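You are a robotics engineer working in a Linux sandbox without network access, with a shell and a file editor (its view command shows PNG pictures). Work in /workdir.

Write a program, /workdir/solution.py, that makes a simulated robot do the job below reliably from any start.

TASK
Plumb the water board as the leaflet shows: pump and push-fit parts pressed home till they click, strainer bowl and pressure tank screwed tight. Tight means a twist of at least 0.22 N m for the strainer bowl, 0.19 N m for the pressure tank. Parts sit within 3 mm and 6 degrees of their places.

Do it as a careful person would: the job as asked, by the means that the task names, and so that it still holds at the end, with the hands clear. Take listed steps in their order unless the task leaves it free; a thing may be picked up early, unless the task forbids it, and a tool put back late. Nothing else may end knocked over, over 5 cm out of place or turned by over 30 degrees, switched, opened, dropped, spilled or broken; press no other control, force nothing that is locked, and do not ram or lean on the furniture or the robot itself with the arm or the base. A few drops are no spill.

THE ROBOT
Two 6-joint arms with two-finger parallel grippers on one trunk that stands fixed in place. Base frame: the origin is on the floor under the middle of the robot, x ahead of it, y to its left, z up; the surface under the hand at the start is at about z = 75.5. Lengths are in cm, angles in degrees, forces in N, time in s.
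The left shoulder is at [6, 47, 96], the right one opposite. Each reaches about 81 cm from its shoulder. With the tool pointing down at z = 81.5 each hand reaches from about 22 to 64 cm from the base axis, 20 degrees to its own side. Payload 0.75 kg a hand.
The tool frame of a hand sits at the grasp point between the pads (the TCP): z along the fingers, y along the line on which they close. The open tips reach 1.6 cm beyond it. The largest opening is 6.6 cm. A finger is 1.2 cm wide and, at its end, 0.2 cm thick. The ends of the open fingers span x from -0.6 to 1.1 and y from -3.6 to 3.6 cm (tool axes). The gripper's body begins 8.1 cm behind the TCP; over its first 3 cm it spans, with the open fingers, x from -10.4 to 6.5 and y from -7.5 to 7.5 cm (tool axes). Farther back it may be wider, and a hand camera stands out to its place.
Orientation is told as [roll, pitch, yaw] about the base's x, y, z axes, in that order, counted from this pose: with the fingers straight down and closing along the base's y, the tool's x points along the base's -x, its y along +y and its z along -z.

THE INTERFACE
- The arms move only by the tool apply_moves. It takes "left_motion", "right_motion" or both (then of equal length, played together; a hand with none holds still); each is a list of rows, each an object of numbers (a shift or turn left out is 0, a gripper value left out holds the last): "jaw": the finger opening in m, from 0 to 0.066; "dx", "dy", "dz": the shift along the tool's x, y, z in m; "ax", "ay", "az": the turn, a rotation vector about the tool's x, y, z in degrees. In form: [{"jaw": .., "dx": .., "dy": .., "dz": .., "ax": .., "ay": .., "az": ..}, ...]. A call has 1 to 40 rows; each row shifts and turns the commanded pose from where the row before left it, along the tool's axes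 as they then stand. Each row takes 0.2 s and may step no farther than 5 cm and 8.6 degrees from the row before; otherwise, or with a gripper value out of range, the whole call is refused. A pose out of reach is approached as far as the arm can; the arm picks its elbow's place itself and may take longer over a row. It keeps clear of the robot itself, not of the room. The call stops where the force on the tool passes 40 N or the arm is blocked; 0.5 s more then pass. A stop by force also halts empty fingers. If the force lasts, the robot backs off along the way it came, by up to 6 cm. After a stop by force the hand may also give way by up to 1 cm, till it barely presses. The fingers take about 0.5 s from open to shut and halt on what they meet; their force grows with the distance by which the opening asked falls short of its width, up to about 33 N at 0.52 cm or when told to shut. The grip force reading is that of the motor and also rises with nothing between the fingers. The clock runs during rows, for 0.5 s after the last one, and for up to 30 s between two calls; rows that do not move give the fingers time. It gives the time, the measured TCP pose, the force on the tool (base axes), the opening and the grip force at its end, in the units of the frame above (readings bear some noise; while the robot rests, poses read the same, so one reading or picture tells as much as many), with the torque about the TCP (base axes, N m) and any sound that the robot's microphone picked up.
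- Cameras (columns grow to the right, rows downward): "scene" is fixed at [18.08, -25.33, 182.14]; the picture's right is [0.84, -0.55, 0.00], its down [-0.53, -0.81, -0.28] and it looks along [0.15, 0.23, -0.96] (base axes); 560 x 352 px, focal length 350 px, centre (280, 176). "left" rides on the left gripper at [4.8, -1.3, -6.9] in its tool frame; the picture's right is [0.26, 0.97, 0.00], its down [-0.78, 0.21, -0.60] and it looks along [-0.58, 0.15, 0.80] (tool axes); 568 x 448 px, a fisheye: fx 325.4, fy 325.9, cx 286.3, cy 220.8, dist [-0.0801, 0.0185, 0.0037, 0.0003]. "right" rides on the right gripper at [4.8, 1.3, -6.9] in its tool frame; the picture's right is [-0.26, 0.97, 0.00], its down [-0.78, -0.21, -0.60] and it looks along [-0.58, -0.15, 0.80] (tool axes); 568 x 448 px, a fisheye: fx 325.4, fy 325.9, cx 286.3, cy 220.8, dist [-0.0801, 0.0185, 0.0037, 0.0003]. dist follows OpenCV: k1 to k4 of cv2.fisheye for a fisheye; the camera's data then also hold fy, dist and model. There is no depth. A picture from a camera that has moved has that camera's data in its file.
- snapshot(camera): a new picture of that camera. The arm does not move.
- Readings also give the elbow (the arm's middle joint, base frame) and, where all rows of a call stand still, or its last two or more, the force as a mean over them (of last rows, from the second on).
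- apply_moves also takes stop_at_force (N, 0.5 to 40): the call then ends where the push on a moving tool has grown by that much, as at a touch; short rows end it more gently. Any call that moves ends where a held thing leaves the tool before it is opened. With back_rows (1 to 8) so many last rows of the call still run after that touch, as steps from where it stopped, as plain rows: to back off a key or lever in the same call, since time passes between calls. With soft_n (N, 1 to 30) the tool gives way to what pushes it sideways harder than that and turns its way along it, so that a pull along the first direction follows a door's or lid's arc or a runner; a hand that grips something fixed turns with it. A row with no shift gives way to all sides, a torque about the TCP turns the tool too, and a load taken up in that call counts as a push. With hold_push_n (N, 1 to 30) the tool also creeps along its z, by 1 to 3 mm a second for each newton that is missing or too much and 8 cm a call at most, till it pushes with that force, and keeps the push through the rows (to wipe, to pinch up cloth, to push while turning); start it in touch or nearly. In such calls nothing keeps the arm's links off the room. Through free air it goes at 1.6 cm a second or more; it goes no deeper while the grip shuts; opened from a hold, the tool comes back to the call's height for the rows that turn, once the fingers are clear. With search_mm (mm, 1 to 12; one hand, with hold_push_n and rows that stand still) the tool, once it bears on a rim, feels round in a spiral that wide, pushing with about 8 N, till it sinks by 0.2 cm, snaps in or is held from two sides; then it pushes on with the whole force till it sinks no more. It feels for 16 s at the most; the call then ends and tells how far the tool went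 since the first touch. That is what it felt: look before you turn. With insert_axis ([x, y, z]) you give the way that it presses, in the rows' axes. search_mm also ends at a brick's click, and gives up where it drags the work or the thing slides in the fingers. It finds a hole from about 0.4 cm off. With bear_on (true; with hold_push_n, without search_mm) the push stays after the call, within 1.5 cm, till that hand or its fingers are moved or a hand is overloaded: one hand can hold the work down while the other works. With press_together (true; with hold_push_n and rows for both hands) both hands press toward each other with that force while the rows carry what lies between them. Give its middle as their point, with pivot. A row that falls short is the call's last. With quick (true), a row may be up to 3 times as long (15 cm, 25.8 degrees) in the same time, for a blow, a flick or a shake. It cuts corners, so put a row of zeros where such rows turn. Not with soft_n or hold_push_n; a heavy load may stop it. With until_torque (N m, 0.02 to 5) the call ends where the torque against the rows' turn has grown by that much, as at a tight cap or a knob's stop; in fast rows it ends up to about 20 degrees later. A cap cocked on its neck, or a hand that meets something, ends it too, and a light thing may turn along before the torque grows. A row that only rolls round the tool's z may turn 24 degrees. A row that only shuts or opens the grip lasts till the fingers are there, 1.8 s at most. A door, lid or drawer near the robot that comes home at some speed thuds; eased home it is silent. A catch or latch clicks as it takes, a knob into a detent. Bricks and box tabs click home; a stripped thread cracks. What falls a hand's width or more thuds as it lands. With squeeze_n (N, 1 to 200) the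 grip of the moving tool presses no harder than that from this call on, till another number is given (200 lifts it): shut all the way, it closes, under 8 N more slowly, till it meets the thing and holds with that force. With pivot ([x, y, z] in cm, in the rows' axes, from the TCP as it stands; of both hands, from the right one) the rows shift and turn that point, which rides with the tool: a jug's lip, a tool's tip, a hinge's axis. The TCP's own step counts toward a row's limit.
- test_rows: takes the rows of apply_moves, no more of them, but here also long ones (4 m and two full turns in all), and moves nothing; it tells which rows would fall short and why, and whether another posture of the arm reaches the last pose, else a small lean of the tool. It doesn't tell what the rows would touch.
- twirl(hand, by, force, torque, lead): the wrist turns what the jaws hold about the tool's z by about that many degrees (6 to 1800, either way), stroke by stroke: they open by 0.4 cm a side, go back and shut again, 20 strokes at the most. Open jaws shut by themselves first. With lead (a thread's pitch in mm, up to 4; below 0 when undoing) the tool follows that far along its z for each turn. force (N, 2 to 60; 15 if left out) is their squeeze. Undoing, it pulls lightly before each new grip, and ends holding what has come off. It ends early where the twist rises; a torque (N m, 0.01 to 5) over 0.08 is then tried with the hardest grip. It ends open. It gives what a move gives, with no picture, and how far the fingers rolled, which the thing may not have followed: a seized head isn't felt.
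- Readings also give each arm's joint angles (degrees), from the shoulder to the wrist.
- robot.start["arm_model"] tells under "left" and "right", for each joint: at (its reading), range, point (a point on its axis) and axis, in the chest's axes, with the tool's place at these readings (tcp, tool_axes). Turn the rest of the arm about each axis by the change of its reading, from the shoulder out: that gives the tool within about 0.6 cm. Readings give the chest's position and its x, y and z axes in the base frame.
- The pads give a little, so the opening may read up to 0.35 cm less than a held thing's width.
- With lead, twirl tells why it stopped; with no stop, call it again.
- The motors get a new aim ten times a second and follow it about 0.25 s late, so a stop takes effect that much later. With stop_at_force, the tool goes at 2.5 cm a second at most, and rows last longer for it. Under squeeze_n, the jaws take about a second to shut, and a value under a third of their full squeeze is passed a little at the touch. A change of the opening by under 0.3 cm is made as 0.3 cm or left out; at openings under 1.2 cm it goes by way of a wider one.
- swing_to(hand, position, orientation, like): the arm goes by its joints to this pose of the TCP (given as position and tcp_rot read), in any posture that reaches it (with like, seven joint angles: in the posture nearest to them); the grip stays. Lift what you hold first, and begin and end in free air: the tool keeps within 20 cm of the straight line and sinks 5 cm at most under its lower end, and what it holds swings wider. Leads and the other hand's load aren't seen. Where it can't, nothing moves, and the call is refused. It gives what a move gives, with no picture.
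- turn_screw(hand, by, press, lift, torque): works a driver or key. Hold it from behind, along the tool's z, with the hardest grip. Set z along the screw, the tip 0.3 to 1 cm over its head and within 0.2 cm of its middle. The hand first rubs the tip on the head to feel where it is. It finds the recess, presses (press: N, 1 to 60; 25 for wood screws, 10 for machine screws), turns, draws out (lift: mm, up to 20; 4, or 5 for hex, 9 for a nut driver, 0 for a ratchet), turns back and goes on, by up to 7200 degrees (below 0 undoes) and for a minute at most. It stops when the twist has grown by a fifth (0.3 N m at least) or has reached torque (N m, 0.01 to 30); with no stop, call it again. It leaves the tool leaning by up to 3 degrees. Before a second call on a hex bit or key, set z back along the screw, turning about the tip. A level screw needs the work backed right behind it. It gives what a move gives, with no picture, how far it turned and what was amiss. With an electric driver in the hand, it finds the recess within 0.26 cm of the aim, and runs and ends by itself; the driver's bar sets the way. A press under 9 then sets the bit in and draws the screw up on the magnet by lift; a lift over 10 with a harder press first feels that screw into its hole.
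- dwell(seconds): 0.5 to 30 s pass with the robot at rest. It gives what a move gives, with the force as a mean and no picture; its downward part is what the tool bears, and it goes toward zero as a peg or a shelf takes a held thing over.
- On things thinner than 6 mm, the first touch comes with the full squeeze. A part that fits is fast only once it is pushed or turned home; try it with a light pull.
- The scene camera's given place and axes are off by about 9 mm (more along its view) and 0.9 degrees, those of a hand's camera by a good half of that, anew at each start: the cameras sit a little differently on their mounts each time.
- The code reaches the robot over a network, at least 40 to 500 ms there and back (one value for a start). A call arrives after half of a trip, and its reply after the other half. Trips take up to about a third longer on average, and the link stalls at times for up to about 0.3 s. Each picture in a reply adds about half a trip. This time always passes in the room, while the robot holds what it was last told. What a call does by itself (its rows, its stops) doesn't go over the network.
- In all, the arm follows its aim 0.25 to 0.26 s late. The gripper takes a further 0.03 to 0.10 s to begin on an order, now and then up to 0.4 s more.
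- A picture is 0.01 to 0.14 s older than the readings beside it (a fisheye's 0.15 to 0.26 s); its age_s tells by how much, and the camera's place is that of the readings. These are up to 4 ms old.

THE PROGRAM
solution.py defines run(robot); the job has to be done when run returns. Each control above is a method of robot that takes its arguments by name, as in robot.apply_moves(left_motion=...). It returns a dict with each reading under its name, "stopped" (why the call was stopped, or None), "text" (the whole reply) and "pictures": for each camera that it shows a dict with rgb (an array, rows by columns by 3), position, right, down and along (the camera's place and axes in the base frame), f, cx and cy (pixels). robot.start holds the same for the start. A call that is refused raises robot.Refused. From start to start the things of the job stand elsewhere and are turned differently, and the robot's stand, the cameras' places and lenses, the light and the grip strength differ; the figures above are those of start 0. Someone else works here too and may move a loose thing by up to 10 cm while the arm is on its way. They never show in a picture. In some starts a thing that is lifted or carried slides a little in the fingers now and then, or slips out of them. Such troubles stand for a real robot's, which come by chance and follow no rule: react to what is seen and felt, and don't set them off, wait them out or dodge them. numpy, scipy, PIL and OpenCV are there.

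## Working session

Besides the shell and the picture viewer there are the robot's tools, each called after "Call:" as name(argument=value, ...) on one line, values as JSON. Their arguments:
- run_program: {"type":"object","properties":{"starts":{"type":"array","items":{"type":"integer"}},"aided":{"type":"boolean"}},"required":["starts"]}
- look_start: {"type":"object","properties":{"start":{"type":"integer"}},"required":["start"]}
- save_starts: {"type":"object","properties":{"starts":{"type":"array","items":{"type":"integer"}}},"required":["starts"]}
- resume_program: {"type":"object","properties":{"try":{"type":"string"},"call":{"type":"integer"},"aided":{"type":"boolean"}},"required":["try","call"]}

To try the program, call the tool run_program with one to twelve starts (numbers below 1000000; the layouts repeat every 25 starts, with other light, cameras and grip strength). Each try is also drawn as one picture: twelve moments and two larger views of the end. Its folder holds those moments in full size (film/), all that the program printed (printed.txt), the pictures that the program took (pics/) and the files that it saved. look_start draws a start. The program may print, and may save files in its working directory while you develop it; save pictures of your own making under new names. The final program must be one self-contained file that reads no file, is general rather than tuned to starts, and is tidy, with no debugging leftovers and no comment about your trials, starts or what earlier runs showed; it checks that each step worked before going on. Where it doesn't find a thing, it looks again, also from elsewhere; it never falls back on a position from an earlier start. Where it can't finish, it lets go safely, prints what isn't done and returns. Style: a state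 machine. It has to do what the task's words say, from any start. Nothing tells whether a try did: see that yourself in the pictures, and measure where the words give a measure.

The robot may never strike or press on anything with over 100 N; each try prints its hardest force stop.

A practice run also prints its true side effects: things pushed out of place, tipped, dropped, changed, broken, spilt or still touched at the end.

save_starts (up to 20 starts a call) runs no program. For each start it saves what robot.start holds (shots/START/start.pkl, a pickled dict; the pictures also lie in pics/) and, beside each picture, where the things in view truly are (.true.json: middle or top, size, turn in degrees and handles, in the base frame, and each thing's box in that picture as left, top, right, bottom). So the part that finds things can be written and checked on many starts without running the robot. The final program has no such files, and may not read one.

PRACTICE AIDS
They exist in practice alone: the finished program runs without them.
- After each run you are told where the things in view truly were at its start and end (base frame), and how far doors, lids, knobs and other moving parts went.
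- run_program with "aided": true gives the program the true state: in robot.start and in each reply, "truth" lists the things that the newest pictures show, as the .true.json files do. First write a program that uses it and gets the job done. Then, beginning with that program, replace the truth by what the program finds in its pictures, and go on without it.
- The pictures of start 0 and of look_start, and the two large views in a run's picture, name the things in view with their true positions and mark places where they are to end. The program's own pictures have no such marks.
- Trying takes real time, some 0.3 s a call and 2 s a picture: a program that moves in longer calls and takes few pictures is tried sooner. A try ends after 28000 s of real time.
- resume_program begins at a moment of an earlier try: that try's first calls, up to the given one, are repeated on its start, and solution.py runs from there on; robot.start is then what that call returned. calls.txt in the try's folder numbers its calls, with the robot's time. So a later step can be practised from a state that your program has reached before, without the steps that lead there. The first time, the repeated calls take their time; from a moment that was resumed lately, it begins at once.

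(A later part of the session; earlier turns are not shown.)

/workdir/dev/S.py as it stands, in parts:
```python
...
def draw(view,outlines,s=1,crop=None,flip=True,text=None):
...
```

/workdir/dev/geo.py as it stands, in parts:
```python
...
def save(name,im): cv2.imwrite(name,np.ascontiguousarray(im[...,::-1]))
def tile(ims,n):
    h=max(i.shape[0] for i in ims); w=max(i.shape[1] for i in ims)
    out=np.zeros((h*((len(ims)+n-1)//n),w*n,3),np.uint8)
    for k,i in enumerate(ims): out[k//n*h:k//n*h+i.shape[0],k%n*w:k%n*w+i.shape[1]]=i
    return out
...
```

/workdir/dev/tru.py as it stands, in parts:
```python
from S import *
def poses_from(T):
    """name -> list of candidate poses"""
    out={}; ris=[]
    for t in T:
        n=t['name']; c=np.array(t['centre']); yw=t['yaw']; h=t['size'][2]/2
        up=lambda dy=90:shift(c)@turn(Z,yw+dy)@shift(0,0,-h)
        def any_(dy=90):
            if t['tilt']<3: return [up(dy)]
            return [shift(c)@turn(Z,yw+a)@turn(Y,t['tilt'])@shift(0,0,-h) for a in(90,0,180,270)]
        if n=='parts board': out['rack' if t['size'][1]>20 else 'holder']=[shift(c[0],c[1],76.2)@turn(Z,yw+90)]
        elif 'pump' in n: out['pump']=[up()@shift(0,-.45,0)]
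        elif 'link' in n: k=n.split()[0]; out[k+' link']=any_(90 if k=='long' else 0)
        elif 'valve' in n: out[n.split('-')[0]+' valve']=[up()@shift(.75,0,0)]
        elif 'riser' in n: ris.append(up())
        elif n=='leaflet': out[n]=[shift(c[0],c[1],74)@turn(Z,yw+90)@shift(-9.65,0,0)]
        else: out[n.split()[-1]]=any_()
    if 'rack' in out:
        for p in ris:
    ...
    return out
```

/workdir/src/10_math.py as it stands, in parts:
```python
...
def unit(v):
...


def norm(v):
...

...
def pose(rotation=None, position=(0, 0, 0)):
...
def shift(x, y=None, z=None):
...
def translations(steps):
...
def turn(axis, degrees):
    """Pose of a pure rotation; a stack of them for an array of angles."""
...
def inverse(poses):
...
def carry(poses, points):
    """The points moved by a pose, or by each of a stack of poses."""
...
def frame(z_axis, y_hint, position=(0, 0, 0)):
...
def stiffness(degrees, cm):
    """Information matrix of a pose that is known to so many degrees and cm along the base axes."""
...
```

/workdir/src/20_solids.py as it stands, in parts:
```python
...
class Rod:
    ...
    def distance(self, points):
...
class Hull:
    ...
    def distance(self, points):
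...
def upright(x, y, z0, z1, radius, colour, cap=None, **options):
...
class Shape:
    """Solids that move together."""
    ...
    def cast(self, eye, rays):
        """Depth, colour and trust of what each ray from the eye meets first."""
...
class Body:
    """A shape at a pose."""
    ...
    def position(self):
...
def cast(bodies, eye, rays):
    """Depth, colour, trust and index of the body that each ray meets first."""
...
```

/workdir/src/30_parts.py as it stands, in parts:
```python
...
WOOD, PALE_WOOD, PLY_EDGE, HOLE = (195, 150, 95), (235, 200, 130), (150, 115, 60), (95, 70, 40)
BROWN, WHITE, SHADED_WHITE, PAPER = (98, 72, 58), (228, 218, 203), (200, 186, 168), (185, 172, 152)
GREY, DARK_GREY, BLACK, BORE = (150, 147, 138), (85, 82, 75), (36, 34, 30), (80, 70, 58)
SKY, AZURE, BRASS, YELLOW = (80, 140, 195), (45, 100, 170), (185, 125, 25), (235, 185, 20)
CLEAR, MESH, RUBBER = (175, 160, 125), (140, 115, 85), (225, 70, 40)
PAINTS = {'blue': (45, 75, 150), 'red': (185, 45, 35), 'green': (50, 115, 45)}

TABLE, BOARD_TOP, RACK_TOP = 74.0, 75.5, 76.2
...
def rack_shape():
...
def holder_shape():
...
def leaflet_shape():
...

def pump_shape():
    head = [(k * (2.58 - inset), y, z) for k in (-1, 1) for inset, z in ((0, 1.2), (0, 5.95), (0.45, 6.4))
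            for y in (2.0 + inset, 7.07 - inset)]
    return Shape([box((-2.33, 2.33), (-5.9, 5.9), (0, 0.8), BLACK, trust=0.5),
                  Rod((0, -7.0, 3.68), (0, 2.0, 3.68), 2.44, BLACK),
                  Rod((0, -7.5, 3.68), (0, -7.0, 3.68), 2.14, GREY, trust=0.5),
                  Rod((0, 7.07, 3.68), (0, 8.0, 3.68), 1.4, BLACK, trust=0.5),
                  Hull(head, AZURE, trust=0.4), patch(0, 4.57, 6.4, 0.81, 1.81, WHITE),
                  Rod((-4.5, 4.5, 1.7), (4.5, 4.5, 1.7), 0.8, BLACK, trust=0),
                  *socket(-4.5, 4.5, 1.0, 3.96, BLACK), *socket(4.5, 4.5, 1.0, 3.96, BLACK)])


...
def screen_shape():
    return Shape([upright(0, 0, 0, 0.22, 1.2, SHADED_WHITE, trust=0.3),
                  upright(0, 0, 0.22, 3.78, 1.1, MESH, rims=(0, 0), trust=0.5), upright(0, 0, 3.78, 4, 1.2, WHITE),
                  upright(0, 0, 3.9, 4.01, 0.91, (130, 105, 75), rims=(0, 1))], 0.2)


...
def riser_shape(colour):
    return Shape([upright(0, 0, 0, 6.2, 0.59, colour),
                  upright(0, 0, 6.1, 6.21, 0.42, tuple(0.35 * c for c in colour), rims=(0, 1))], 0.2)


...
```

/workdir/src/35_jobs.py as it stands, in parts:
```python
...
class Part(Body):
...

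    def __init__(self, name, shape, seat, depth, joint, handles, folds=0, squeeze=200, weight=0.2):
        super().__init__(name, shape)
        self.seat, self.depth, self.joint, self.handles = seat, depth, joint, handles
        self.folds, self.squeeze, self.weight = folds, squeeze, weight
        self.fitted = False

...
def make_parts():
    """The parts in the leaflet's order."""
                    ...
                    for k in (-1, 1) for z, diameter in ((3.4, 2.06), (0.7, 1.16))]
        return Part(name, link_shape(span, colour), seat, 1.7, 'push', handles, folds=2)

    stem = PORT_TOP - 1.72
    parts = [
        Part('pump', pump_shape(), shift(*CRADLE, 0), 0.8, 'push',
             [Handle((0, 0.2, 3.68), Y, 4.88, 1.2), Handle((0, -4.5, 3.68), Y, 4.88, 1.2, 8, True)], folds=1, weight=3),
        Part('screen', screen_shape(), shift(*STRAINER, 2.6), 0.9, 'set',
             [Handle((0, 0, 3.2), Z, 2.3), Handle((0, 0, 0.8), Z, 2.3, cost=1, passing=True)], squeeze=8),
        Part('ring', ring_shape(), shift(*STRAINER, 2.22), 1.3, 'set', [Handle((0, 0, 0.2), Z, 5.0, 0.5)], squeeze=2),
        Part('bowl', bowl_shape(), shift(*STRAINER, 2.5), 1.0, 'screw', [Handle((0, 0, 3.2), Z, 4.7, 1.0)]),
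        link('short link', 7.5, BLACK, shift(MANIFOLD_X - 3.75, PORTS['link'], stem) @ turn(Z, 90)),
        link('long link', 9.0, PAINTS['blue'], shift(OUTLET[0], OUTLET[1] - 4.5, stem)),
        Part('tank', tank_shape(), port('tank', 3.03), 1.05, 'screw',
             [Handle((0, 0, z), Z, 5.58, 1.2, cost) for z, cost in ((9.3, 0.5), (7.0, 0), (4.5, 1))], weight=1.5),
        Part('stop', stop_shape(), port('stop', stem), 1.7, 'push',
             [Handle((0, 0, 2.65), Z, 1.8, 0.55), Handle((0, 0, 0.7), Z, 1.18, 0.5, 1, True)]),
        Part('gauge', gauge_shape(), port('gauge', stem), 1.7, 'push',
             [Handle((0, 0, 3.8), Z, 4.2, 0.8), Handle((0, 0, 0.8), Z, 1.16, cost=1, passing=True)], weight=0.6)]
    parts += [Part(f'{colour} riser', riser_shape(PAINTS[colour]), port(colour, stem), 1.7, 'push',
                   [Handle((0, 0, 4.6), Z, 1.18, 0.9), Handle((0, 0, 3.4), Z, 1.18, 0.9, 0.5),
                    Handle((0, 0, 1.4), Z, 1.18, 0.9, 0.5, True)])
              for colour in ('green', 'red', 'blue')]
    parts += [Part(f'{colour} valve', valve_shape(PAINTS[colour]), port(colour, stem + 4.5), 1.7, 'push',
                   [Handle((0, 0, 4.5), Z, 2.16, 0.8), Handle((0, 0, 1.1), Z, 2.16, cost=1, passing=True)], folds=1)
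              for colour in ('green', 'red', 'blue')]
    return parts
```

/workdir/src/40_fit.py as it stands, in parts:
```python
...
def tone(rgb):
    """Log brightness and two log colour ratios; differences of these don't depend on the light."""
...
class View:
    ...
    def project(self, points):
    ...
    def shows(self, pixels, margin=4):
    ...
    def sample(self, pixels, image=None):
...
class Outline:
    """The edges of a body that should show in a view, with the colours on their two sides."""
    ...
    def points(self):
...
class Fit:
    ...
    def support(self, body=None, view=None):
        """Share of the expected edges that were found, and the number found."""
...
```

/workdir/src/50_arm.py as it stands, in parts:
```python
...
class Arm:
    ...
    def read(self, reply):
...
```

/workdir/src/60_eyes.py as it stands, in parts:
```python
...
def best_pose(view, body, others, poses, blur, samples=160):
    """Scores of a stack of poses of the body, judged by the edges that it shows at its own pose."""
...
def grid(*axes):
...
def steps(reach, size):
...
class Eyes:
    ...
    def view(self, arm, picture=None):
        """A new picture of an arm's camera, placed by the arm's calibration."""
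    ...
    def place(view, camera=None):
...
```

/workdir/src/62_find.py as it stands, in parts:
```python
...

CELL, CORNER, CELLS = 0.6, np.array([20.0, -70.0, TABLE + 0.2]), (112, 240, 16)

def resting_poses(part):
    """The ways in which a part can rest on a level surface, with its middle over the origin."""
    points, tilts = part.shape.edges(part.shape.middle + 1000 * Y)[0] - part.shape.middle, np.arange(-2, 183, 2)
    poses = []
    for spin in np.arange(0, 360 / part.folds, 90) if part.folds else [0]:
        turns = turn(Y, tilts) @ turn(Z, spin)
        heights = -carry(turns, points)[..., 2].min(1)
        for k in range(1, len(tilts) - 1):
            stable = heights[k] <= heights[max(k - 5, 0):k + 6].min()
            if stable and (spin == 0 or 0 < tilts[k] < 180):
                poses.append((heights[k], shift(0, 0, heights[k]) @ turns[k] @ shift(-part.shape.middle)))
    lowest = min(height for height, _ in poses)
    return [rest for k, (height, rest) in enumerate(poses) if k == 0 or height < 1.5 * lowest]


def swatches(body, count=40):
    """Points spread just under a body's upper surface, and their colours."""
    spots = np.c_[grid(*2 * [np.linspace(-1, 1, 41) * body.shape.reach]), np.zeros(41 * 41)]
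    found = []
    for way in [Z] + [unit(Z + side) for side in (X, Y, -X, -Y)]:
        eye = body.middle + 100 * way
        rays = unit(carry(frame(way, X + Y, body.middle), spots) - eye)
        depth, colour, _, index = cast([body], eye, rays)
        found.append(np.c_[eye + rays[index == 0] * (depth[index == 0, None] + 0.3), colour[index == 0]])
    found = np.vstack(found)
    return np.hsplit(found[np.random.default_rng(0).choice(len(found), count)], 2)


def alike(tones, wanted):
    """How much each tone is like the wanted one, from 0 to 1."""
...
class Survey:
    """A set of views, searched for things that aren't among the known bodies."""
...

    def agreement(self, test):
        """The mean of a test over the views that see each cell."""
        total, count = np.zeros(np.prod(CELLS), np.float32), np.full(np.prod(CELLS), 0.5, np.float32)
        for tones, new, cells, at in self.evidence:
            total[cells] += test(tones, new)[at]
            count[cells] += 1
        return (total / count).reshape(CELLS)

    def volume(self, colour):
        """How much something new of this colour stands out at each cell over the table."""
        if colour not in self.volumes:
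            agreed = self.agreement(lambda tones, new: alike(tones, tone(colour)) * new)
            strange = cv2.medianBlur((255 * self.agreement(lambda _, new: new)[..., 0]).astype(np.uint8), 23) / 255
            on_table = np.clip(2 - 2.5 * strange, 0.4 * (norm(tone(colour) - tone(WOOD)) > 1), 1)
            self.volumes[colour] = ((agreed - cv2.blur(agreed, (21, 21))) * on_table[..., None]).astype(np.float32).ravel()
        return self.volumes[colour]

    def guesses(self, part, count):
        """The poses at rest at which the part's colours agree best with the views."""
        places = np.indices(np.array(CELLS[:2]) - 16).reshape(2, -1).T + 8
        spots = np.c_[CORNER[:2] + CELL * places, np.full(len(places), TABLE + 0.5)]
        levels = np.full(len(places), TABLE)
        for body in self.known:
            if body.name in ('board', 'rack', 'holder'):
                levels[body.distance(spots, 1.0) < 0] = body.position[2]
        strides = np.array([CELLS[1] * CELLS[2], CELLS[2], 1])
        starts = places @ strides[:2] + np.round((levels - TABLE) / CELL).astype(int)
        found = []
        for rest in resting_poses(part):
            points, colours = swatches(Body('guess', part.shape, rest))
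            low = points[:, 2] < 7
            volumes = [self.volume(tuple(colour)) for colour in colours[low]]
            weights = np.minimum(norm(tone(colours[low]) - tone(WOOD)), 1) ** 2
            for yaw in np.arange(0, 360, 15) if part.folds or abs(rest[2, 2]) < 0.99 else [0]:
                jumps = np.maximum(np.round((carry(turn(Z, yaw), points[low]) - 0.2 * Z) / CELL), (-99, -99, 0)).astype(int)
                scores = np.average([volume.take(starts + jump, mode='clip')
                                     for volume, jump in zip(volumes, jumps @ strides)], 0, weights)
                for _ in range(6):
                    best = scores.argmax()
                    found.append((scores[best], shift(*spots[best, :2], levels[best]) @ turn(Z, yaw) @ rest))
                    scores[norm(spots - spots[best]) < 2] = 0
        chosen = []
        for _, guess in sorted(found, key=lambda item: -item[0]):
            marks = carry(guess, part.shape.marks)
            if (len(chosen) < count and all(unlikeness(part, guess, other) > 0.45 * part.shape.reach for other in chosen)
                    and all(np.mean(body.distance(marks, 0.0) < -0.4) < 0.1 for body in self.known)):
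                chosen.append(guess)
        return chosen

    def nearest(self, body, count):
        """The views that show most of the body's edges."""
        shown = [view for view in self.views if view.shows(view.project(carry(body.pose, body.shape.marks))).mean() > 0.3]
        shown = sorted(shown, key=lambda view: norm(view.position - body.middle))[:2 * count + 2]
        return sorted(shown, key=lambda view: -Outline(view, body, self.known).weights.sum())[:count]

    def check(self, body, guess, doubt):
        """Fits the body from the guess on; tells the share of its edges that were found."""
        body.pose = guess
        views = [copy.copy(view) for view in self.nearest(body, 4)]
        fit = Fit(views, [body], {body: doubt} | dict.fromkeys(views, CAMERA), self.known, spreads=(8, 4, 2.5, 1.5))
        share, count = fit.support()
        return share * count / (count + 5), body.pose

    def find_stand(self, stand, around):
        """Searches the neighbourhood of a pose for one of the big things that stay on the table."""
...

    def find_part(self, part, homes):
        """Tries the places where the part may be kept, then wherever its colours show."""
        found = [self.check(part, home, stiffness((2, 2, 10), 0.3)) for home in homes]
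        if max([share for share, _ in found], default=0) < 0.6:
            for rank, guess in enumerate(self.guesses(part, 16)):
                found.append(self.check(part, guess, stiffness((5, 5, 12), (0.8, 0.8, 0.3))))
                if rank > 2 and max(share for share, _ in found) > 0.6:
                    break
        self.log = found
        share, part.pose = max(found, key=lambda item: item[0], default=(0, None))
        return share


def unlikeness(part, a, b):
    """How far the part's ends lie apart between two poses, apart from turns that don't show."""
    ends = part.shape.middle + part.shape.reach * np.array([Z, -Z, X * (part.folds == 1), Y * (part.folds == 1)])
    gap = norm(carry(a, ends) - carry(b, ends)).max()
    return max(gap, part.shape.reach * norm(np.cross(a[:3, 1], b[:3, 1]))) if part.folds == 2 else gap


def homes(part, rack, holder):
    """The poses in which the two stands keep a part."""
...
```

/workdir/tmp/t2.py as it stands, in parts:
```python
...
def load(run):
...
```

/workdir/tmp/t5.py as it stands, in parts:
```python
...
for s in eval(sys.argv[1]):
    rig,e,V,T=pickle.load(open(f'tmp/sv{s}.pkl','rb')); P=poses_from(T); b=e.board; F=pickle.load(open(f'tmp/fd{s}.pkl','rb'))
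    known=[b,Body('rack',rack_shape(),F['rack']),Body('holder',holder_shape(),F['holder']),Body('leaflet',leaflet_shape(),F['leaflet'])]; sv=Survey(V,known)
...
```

View /workdir/tmp/a.png

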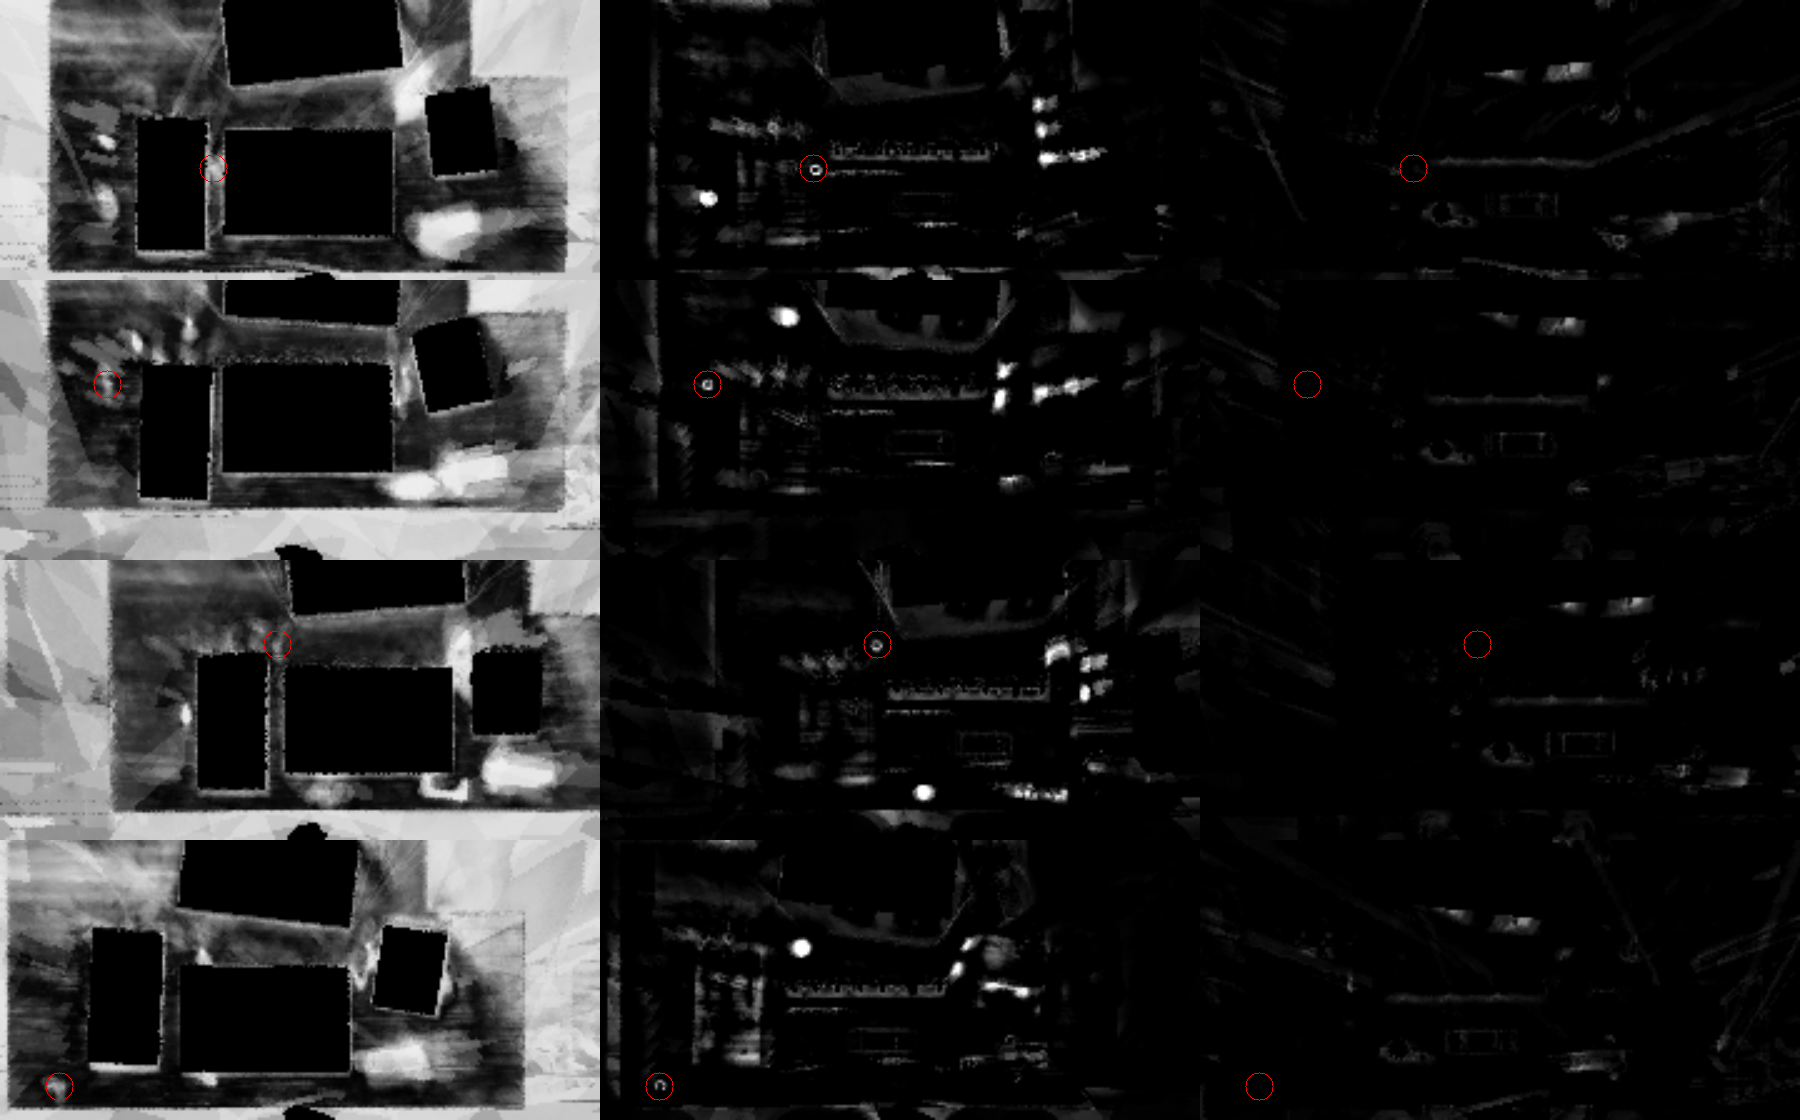

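```bash
cd /workdir; python3 - <<'E'
f='src/62_find.py'; s=open(f).read()
a=s.index("    def agreement"); b=s.index("    def guesses")
s=s[:a]+'''    def volume(self, colour):
        """For each cell, how well the views agree that something new of this colour stands out there."""
        if colour not in self.volumes:
            total, count = np.zeros(np.prod(CELLS), np.float32), np.full(np.prod(CELLS), 0.5, np.float32)
            for tones, new, cells, at in self.evidence:
                total[cells] += (alike(tones, tone(colour) + (0.25 * (colour == BLACK), 0, 0)) * new)[at]
                count[cells] += 1
            agreed = (total / count).reshape(CELLS)
            self.volumes[colour] = (agreed - cv2.blur(agreed, (25, 25))).ravel()
        return self.volumes[colour]

'''+s[b:]
s=s.replace("""        places = np.indices(np.array(CELLS[:2]) - 16).reshape(2, -1).T + 8
""","""        places = np.indices(CELLS[:2]).reshape(2, -1).T
        places = places[(np.abs(CORNER[:2] + CELL * places - self.known[0].position[:2] - (7, 0)) < (27, 60)).all(1)]
""")
s=s.replace("CELL, CORNER, CELLS = 0.6, np.array([20.0, -70.0, TABLE + 0.2]), (112, 240, 16)","CELL, CORNER, CELLS = 0.6, np.array([18.0, -78.0, TABLE + 0.2]), (120, 260, 16)")
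a=s.index("    def find_part"); b=s.index("def unlikeness")
s=s[:a]+'''    def find_part(self, part):
        """Tries the part wherever its colours show; tells the share of its edges at the best place."""
        found = [(0, None)]
        for guess in self.guesses(part, 12):
            found.append(self.check(part, guess, stiffness((5, 5, 12), (0.8, 0.8, 0.3))))
            if len(found) > 4 and max(share for share, _ in found) > 0.65:
                break
        self.log = found[1:]
        share, part.pose = max(found, key=lambda item: item[0])
        return share


'''+s[b:]
open(f,'w').write(s)
f='src/30_parts.py'; s=open(f).read()
s=s.replace('''def pump_shape''','''def wall_shape():
    """The corner of the room that juts into the table, in the board's frame."""
    return Shape([box((25.5, 70), (-100, -38), (-1.5, 120), PAPER, trust=-1)])


def pump_shape''')
open(f,'w').write(s)
E
cat > tmp/t3.py <<'E'
import sys; sys.path.insert(0,'dev')
from S import *
from tru import poses_from
for s in eval(sys.argv[1]):
    rig,e,V,T=pickle.load(open(f'tmp/sv{s}.pkl','rb')); P=poses_from(T); b=e.board
    t=time.process_time()
    known=[b,Body('wall',wall_shape(),b.pose)]; sv=Survey(V,known); out=[]
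    st=[Body('rack',rack_shape()),Body('holder',holder_shape()),Body('leaflet',leaflet_shape())]
    for x,(dx,dy,z) in zip(st,((0,32,RACK_TOP),(11,-34,RACK_TOP),(24,0,TABLE))):
        sh=sv.find_stand(x,shift(b.position[0]+dx,b.position[1]+dy,z)); known.append(x)
    t1=time.process_time()
    parts=sorted(make_parts(),key=lambda p:-p.shape.reach)
    def rep(p,sh,k,log=()):
        err=min(unlikeness(p,p.pose,q) if len(P[p.name])==1 else norm(carry(q,p.shape.middle)-p.middle) for q in P[p.name]) if p.name in P and p.pose is not None else -1
        second=max([x for x,q in log if unlikeness(p,p.pose,q)>1],default=0)
        if (err>1.6 and (k or sh>.4)) or (sh<.6 and err<1.6) or second>sh-.15>0.2: out.append(f'{k}:{p.name[:7]} {sh:.2f}({second:.2f}) {err:.2f}'+('!!' if err>1.6 else ''))
    for p in parts:
        for h in homes(p,*st[:2]):
            sh=sv.check(p,h,stiffness((2,2,10),0.3))[0]; rep(p,sh,0)
            if sh>.45: known.append(p)
    for k,need in ((1,.65),(2,.45)):
        sv=Survey(V,known)
        for p in parts:
            if p not in known:
                sh=sv.find_part(p); rep(p,sh,k,sv.log)
                if sh>need: known.append(p)
    print(s,'t %.1f %.1f'%(t1-t,time.process_time()-t1),' | '.join(out))
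    pickle.dump({k.name:k.pose for k in known},open(f'tmp/fd{s}.pkl','wb'))
E
(python3 tmp/t3.py 'range(6)' > tmp/o1 &  python3 tmp/t3.py 'range(6,12)' > tmp/o2; wait); cat tmp/o1 tmp/o2
```

```text
0 t 3.3 8.6 0:blue ri 0.54(0.00) 0.42 | 0:blue va 0.53(0.00) 0.55 | 0:bowl 0.46(0.00) 0.29
1 t 3.1 8.7 0:bowl 0.51(0.00) 0.44
2 t 3.0 12.9 0:bowl 0.48(0.00) 0.29 | 1:screen 0.62(0.61) 52.37!! | 2:screen 0.33(0.33) 46.15!!
3 t 3.1 15.5 
4 t 3.3 14.2 0:bowl 0.39(0.00) 0.60 | 1:bowl 0.66(0.24) 17.13!! | 1:gauge 0.30(0.27) 75.85!! | 1:stop 0.70(0.58) 0.22 | 2:gauge 0.23(0.23) 23.47!!
5 t 3.1 15.0 0:blue ri 0.47(0.00) 0.57 | 0:bowl 0.47(0.00) 0.58 | 1:screen 0.47(0.36) 63.01!! | 2:screen 0.38(0.38) 30.59!!
6 t 3.2 30.6 0:tank 0.59(0.00) 0.38 | 0:green r 0.34(0.00) 0.55 | 0:blue ri 0.34(0.00) 0.62 | 0:green v 0.58(0.00) 0.58 | 0:blue va 0.56(0.00) 0.53 | 0:bowl 0.31(0.00) 0.87 | 1:pump 0.57(0.38) 0.74 | 1:green r 0.08(0.08) 7.87!! | 1:blue ri 0.24(0.24) 66.46!! | 1:bowl 0.44(0.24) 32.74!! | 1:screen 0.36(0.33) 75.88!! | 1:stop 0.30(0.27) 0.53 | 2:pump 0.57(0.38) 0.74 | 2:green r 0.08(0.08) 7.87!! | 2:blue ri 0.14(0.07) 71.61!! | 2:bowl 0.18(0.14) 33.37!! | 2:screen 0.48(0.29) 81.46!! | 2:stop 0.30(0.27) 0.53
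7 t 3.1 19.1 0:blue ri 0.54(0.00) 1.35
8 t 3.2 8.3 0:bowl 0.59(0.00) 0.22
9 t 3.2 13.8 1:screen 0.42(0.42) 41.76!!
10 t 3.4 10.3 
11 t 3.3 18.8 0:bowl 0.56(0.00) 0.31 | 1:screen 0.48(0.40) 73.64!! | 2:screen 0.32(0.32) 50.30!!
```

```bash
cd /workdir; cat > tmp/t6.py <<'E'
import sys; sys.path.insert(0,'dev')
from S import *
from tru import poses_from
ims=[]
for s,n in eval(sys.argv[1]):
    rig,e,V,T=pickle.load(open(f'tmp/sv{s}.pkl','rb')); P=poses_from(T); b=e.board; F=pickle.load(open(f'tmp/fd{s}.pkl','rb'))
    known=[b,Body('rack',rack_shape(),F['rack']),Body('holder',holder_shape(),F['holder']),Body('leaflet',leaflet_shape(),F['leaflet'])]; sv=Survey(V,known)
    p=[p for p in make_parts() if p.name==n][0]; p.pose=F[n] if n in F and norm(F[n][:3,3]-P[n][0][:3,3])<4 else F['rack']@inverse(P['rack'][0])@P[n][0]
    views=[copy.copy(v) for v in sv.nearest(p,4)]
    fit=Fit(views,[p],{p:stiffness(5,.5)}|dict.fromkeys(views,CAMERA),known,spreads=(8,4,2.5,1.5))
    print(s,n,fit.support())
    for v in views: ims.append(cv2.resize(draw(v,fit.outlines,3,(v.project(p.middle),50),text=f'{s} {fit.support(view=v)[0]:.2f}'),(240,240),interpolation=cv2.INTER_AREA))
    ims+=[ims[-1]*0]*(4-len(views))
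save('tmp/a.png',tile(ims,8))
E
python3 tmp/t6.py '[(6,"green riser"),(6,"stop"),(6,"screen"),(2,"screen"),(5,"screen"),(11,"screen"),(4,"bowl"),(0,"bowl"),(6,"bowl"),(6,"pump")]'
```

```text
6 green riser (np.float64(0.4225261705107145), np.float64(19.485746820653986))
6 stop (np.float64(0.2062369639354025), np.float64(9.171570105032885))
6 screen (np.float64(0.8521561708199008), np.float64(99.72820362198847))
2 screen (np.float64(0.9143148575565161), np.float64(135.86034174407746))
5 screen (np.float64(0.7127204386545734), np.float64(75.1984333706767))
11 screen (np.float64(0.9451747667821027), np.float64(141.0585223418223))
4 bowl (np.float64(0.41618488252695934), np.float64(47.449046119583485))
0 bowl (np.float64(0.49881734459045435), np.float64(40.268481463417345))
6 bowl (np.float64(0.32383916954526104), np.float64(25.655820310529954))
6 pump (np.float64(0.5839545689786791), np.float64(305.5536993756456))
```

View /workdir/tmp/a.png

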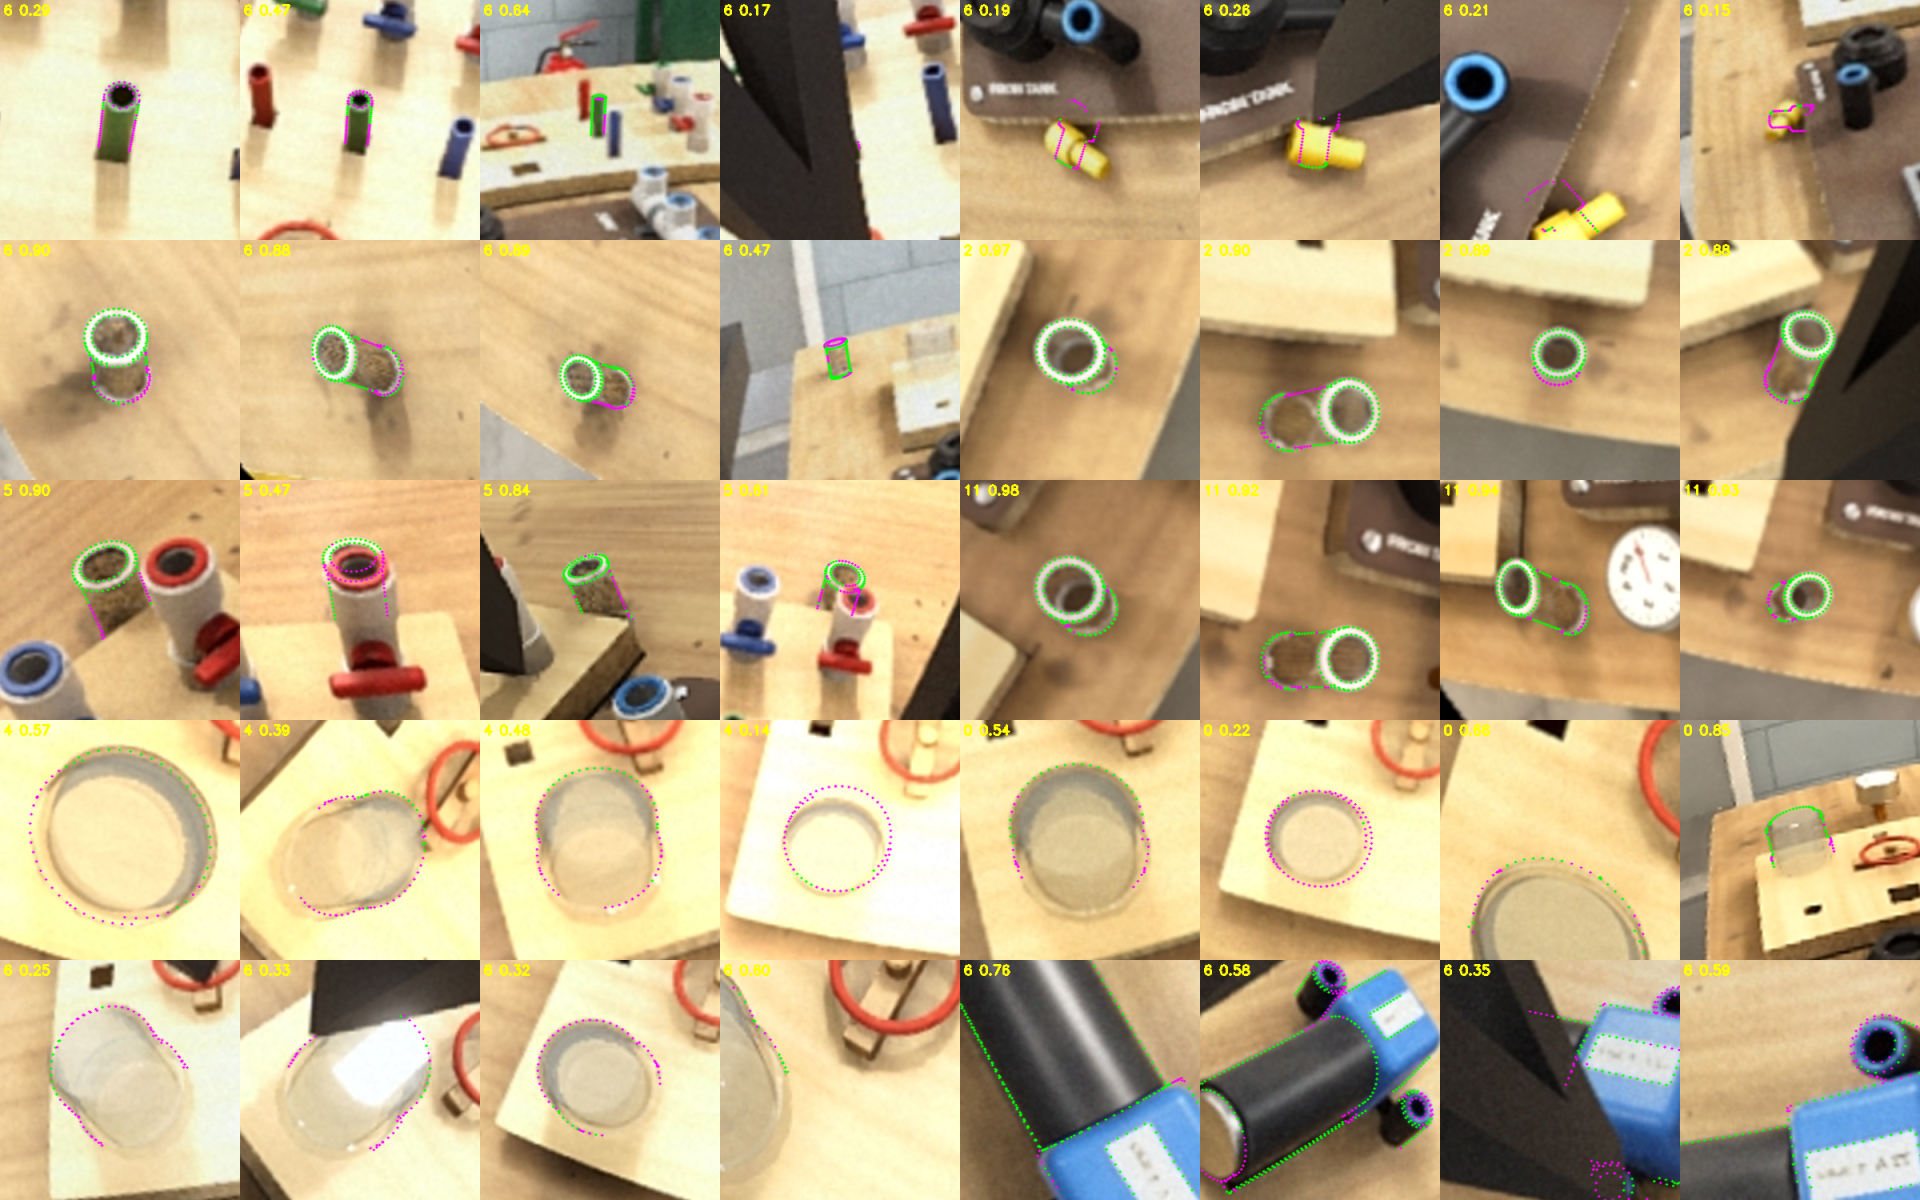

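```bash
cd /workdir; cat > tmp/t4.py <<'E'
import sys; sys.path.insert(0,'dev')
from S import *
acc={}
for s in range(12):
    rig,e,V,T=pickle.load(open(f'tmp/sv{s}.pkl','rb')); b=e.board; F=pickle.load(open(f'tmp/fd{s}.pkl','rb'))
    parts=[p for p in make_parts() if p.name in F]
    for p in parts: p.pose=F[p.name]
    known=[b,Body('rack',rack_shape(),F['rack']),Body('holder',holder_shape(),F['holder'])]+parts; sv=Survey(V,known)
    for p in parts:
        views=[copy.copy(v) for v in sv.nearest(p,3)]
        fit=Fit(views,[p],{p:stiffness(1,.2)}|dict.fromkeys(views,CAMERA),known,spreads=(2.5,1.5))
        for o in fit.outlines:
            px=o.view.project(o.points())
            for k,sg in enumerate((-1,1)):
                t=tone(o.view.sample((px+sg*2.3*o.normals)[None])[0])
                for j in np.flatnonzero(o.own[k]):
                    acc.setdefault((p.name.split()[-1],tuple(np.round(o.tones[k][j],2))),{}).setdefault(s,[]).append(t[j])
inv=np.linalg.inv(TONE_AXES)
for k,a in sorted(acc.items()):
    a=np.array([np.median(x,0) for x in a.values() if len(x)>8])
    if len(a)>5: print(k[0],(np.exp(np.array(k[1])@inv)-14).round(),'seen',(np.exp(np.median(a,0)@inv)-14).round(),'sd',a.std(0))
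E
python3 tmp/t4.py
```

```text
bowl [174. 160. 125.] seen [190. 165. 122.] sd [0.11 0.02 0.05]
gauge [185. 125.  25.] seen [80. 41.  8.] sd [0.27 0.08 0.27]
gauge [151. 131. 100.] seen [152. 121.  80.] sd [0.09 0.03 0.1 ]
gauge [239. 234. 227.] seen [248. 244. 234.] sd [0.05 0.01 0.03]
link [36. 34. 30.] seen [32. 27. 20.] sd [0.28 0.08 0.13]
link [ 45.  75. 150.] seen [ 58.  81. 131.] sd [0.28 0.08 0.13]
link [228. 218. 204.] seen [213. 206. 188.] sd [0.19 0.03 0.08]
pump [36. 34. 30.] seen [52. 47. 43.] sd [0.09 0.04 0.07]
pump [ 45. 101. 171.] seen [ 76. 110. 158.] sd [0.1  0.08 0.1 ]
pump [ 80. 139. 194.] seen [ 71. 112. 158.] sd [0.08 0.05 0.07]
pump [150. 147. 138.] seen [139. 126. 107.] sd [0.11 0.05 0.11]
pump [228. 218. 204.] seen [248. 251. 250.] sd [0.03 0.02 0.05]
ring [225.  70.  40.] seen [221.  86.  56.] sd [0.1  0.06 0.07]
riser [17. 40. 16.] seen [ 9. 24.  5.] sd [0.2  0.1  0.12]
riser [65. 16. 12.] seen [52.  3.  2.] sd [0.2  0.15 0.12]
riser [16. 26. 52.] seen [ 7. 14. 37.] sd [0.17 0.13 0.11]
riser [ 50. 115.  45.] seen [67. 93. 39.] sd [0.15 0.06 0.05]
riser [185.  45.  35.] seen [132.  44.  25.] sd [0.18 0.12 0.13]
riser [ 45.  75. 150.] seen [57. 63. 93.] sd [0.15 0.06 0.12]
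screen [131. 106.  75.] seen [101.  84.  63.] sd [0.17 0.02 0.06]
screen [140. 115.  85.] seen [120.  96.  67.] sd [0.13 0.02 0.04]
screen [200. 186. 168.] seen [126. 105.  80.] sd [0.15 0.02 0.05]
screen [228. 218. 204.] seen [214. 204. 187.] sd [0.11 0.03 0.06]
stop [235. 186.  20.] seen [213. 164.  36.] sd [0.16 0.04 0.18]
tank [36. 34. 30.] seen [36. 32. 27.] sd [0.15 0.07 0.17]
tank [185. 125.  25.] seen [117.  75.  25.] sd [0.13 0.06 0.22]
tank [ 45. 101. 171.] seen [ 57.  83. 121.] sd [0.19 0.05 0.07]
tank [228. 218. 204.] seen [198. 193. 175.] sd [0.14 0.03 0.07]
valve [ 50. 115.  45.] seen [55. 97. 45.] sd [0.19 0.05 0.06]
valve [80. 70. 58.] seen [84. 77. 65.] sd [0.18 0.02 0.05]
valve [185.  45.  35.] seen [166.  43.  28.] sd [0.17 0.07 0.07]
valve [ 45.  75. 150.] seen [ 51.  68. 109.] sd [0.18 0.05 0.08]
valve [ 90. 143.  86.] seen [106. 138.  94.] sd [0.14 0.05 0.04]
valve [198.  86.  78.] seen [185.  88.  75.] sd [0.13 0.1  0.11]
valve [ 86. 110. 170.] seen [110. 119. 149.] sd [0.15 0.05 0.12]
valve [228. 218. 204.] seen [191. 170. 142.] sd [0.12 0.03 0.04]
```

```bash
cd /workdir; python3 - <<'E'
f='src/30_parts.py'; s=open(f).read()
s=s.replace("SKY, AZURE, BRASS, YELLOW = (80, 140, 195), (45, 100, 170), (185, 125, 25), (235, 185, 20)","SKY, AZURE, BRASS, YELLOW = (80, 130, 180), (58, 100, 155), (150, 98, 22), (228, 180, 32)")
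s=s.replace("CLEAR, MESH, RUBBER = (175, 160, 125), (140, 115, 85), (225, 70, 40)","CLEAR, MESH, RUBBER = (180, 162, 125), (125, 100, 72), (222, 80, 50)")
s=s.replace("PAINTS = {'blue': (45, 75, 150), 'red': (185, 45, 35), 'green': (50, 115, 45)}","PAINTS = {'blue': (52, 70, 122), 'red': (160, 44, 30), 'green': (58, 100, 43)}")
s=s.replace("(150, 147, 138), (85, 82, 75), (36, 34, 30)","(150, 147, 138), (85, 82, 75), (40, 37, 33)")
s=s.replace("upright(0, 0, 3.9, 4.01, 0.91, (130, 105, 75), rims=(0, 1))","upright(0, 0, 3.9, 4.01, 0.91, (110, 90, 68), rims=(0, 1))")
s=s.replace("upright(0, 0, 0, 0.22, 1.2, SHADED_WHITE, trust=0.3)","upright(0, 0, 0, 0.22, 1.2, (160, 140, 115), trust=0.2)")
s=s.replace("tuple(0.35 * c for c in colour)","tuple(0.27 * c for c in colour)")
s=s.replace("BROWN, WHITE, SHADED_WHITE, PAPER = (98, 72, 58), (228, 218, 203), (200, 186, 168), (185, 172, 152)","BROWN, WHITE, PAPER = (98, 72, 58), (222, 212, 196), (185, 172, 152)")
open(f,'w').write(s)
f='src/62_find.py'; s=open(f).read()
a=s.index("                for _ in range(6):"); b=s.index("    def nearest")
s=s[:a]+'''                for _ in range(3 if len(yaws) > 1 else 20):
                    best = scores.argmax()
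                    found.append((scores[best], shift(*spots[best, :2], levels[best]) @ turn(Z, yaw) @ rest))
                    scores[norm(spots - spots[best]) < 2] = -1
            chosen += [item for item in sorted(found, key=lambda item: -item[0])[:24] if self.is_free(part, item[1])]
        best = max([score for score, _ in chosen], default=0)
        judged = [self.glance(part, guess, score / best) for score, guess in chosen if score > 0.25 * best]
        chosen = []
        for _, guess in sorted(judged, key=lambda item: -item[0]):
            if len(chosen) < count and all(unlikeness(part, guess, other) > 0.3 * part.shape.reach for other in chosen):
                chosen.append(guess)
        return chosen

    def is_free(self, part, guess):
        marks = carry(guess, part.shape.marks)
        return all(np.mean(body.distance(marks, 0.0) < -0.4) < 0.1 for body in self.known)

    def glance(self, part, guess, colours):
        """A quick rating of a guess by its edges, and the guess shifted to where they agree best."""
        part.pose = guess
        poses = translations(grid(steps(0.6, 0.2), steps(0.6, 0.2), [0])) @ guess
        scores = sum((best_pose(view, part, [], poses, 2.5, 50) for view in self.showing(part)[:3]), np.zeros(len(poses)))
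        return scores.max() / 3 + 0.2 * colours, poses[scores.argmax()]

    def showing(self, body):
        """The views that show the body past the fingers, the nearest first."""
        marks, shown = carry(body.pose, body.shape.marks[:12]), []
        for view in sorted(self.views, key=lambda view: norm(view.position - body.middle)):
            inside = view.shows(view.project(marks))
            if len(shown) < 8 and inside.mean() > 0.3:
                clear = cast(view.hand, view.position, unit(marks - view.position))[0] > norm(marks - view.position)
                shown += [view] * bool((inside & clear).mean() > 0.4)
        return shown

'''+s[b:]
a=s.index("        shown = [view for view in self.views if view.shows"); b=s.index("    def check")
s=s[:a]+"        return sorted(self.showing(body), key=lambda view: -Outline(view, body, self.known).weights.sum())[:count]\n\n"+s[b:]
s=s.replace("""        found = []
        for rest in resting_poses(part):""","""        chosen = []
        for rest in resting_poses(part):""")
s=s.replace("""            for yaw in np.arange(0, 360, 15) if part.folds or abs(rest[2, 2]) < 0.99 else [0]:""","""            found, yaws = [], np.arange(0, 360, 15) if part.folds or abs(rest[2, 2]) < 0.99 else [0]
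            for yaw in yaws:""")
s=s.replace("tone(colour) + (0.25 * (colour == BLACK), 0, 0)","tone(colour)")
s=s.replace("""        for guess in self.guesses(part, 12):
            found.append(self.check(part, guess, stiffness((5, 5, 12), (0.8, 0.8, 0.3))))
            if len(found) > 4 and max(share for share, _ in found) > 0.65:
                break
""","""        found += [self.check(part, guess, stiffness((5, 5, 12), (0.8, 0.8, 0.3))) for guess in self.guesses(part, 4)]
""")
s=s.replace("""            if stable and (spin == 0 or 0 < tilts[k] < 180):""","""            if stable and (spin == 0 or 0 < tilts[k] < 180) and not (part.two_ended and tilts[k] > 170):""")
open(f,'w').write(s)
f='src/35_jobs.py'; s=open(f).read()
s=s.replace("folds=0, squeeze=200, weight=0.2):","folds=0, squeeze=200, weight=0.2, two_ended=False):")
s=s.replace("self.folds, self.squeeze, self.weight = folds, squeeze, weight","self.folds, self.squeeze, self.weight, self.two_ended = folds, squeeze, weight, two_ended")
s=s.replace("passing=True)], squeeze=8)","passing=True)], squeeze=8,\n             two_ended=True)").replace("5.0, 0.5)], squeeze=2)","5.0, 0.5)], squeeze=2,\n             two_ended=True)").replace("0.9, 0.5, True)])","0.9, 0.5, True)], two_ended=True)")
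open(f,'w').write(s)
E
sed -i 's/if sh>.45: known/if sh>(.25 if p.name=="bowl" else .45): known/' tmp/t3.py
(python3 tmp/t3.py 'range(6)' > tmp/o1 &  python3 tmp/t3.py 'range(6,12)' > tmp/o2; wait); cat tmp/o1 tmp/o2
```

```text
0 t 3.2 10.8 0:bowl 0.47(0.00) 0.27
1 t 3.2 12.2 0:bowl 0.52(0.00) 0.45
2 t 3.2 10.7 0:bowl 0.50(0.00) 0.29 | 1:pump 0.68(0.54) 0.28
3 t 3.0 11.0 
4 t 3.1 12.1 0:bowl 0.40(0.00) 0.56 | 1:stop 0.76(0.63) 0.20
5 t 3.2 12.3 0:blue ri 0.60(0.00) 0.57 | 0:bowl 0.49(0.00) 0.57
6 t 3.1 18.0 0:green r 0.54(0.00) 0.57 | 0:blue ri 0.54(0.00) 0.68 | 0:bowl 0.27(0.00) 0.52 | 1:pump 0.59(0.41) 0.74 | 1:stop 0.32(0.29) 0.58 | 2:pump 0.59(0.41) 0.74 | 2:stop 0.32(0.29) 0.58
7 t 3.1 18.6 
8 t 3.2 10.0 
9 t 3.0 12.5 
10 t 3.0 13.2 
11 t 3.2 11.2 0:bowl 0.59(0.00) 0.36
```

```bash
cd /workdir; cat > tmp/t7.py <<'E'
import sys; sys.path.insert(0,'dev')
from S import *
from tru import poses_from
s=6;n='stop'
rig,e,V,T=pickle.load(open(f'tmp/sv{s}.pkl','rb')); P=poses_from(T); b=e.board; F=pickle.load(open(f'tmp/fd{s}.pkl','rb'))
known=[b,Body('rack',rack_shape(),F['rack'])]; sv=Survey(V,known)
p=[p for p in make_parts() if p.name==n][0]
print([t for t in T if 'stop' in t['name']][0])
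for g in sv.guesses(p,6): print(carry(g,p.shape.middle),g[:3,2],sv.check(p,g,stiffness((5, 5, 12), (0.8, 0.8, 0.3)))[0])
for g in P[n]: print('T',carry(g,p.shape.middle),g[:3,2],sv.check(p,g,stiffness((5, 5, 12), (0.8, 0.8, 0.3)))[0],p.middle,p.pose[:3,2])
p.pose=P[n][0]
for v in sv.showing(p): print(v.sample(v.project(p.middle)[None,None]),v.sample(v.project(p.middle+[-2.5,0,0])[None,None]))
E
python3 tmp/t7.py
```

```text
{'name': 'blanking stop', 'centre': [28.9, 23.4, 74.9], 'size': [1.8, 1.8, 3.3], 'yaw': -123.0, 'tilt': 90, 'foot_top_z': [74.0, 75.8]}
[29.8 23.8 74.9] [0.71 0.71 0.  ] 0.31516954882005993
[29.2 23.  74.9] [-0.87 -0.5   0.  ] 0.25761647983568786
[30.   23.8  75.25] [ 0.  0. -1.] 0.22518397728385608
[29.6 23.8 74.9] [ 0.97 -0.26  0.  ] 0.286071191215119
[29.4 23.  74.9] [-0.71 -0.71  0.  ] 0.2657196271313362
[29.8 23.6 74.9] [0.5  0.87 0.  ] 0.3285153252202494
T [29.23 23.18 74.9 ] [ 0.84 -0.54  0.  ] 0.14793781971727368 [29.56 23.77 74.3 ] [ 0.86 -0.51 -0.03]
T [28.68 23.07 74.9 ] [-0.54 -0.84  0.  ] 0.2931924764160895 [29.3  23.12 74.95] [-0.32 -0.95 -0.01]
T [29.12 23.73 74.9 ] [0.54 0.84 0.  ] 0.3415957834806548 [29.64 23.73 74.77] [ 0.55  0.83 -0.04]
T [28.57 23.62 74.9 ] [-0.84  0.54  0.  ] 0.2406059461049816 [29.61 22.73 74.82] [-0.86  0.51 -0.03]
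[[[252.56 253.   127.62]]] [[[231.94 194.94 143.81]]]
[[[240.27 234.06 111.23]]] [[[196.62 161.09 116.63]]]
[[[231.55 232.36 160.07]]] [[[215.08 179.55 128.48]]]
[[[240.77 236.78 140.75]]] [[[220.16 185.69 130.41]]]
```

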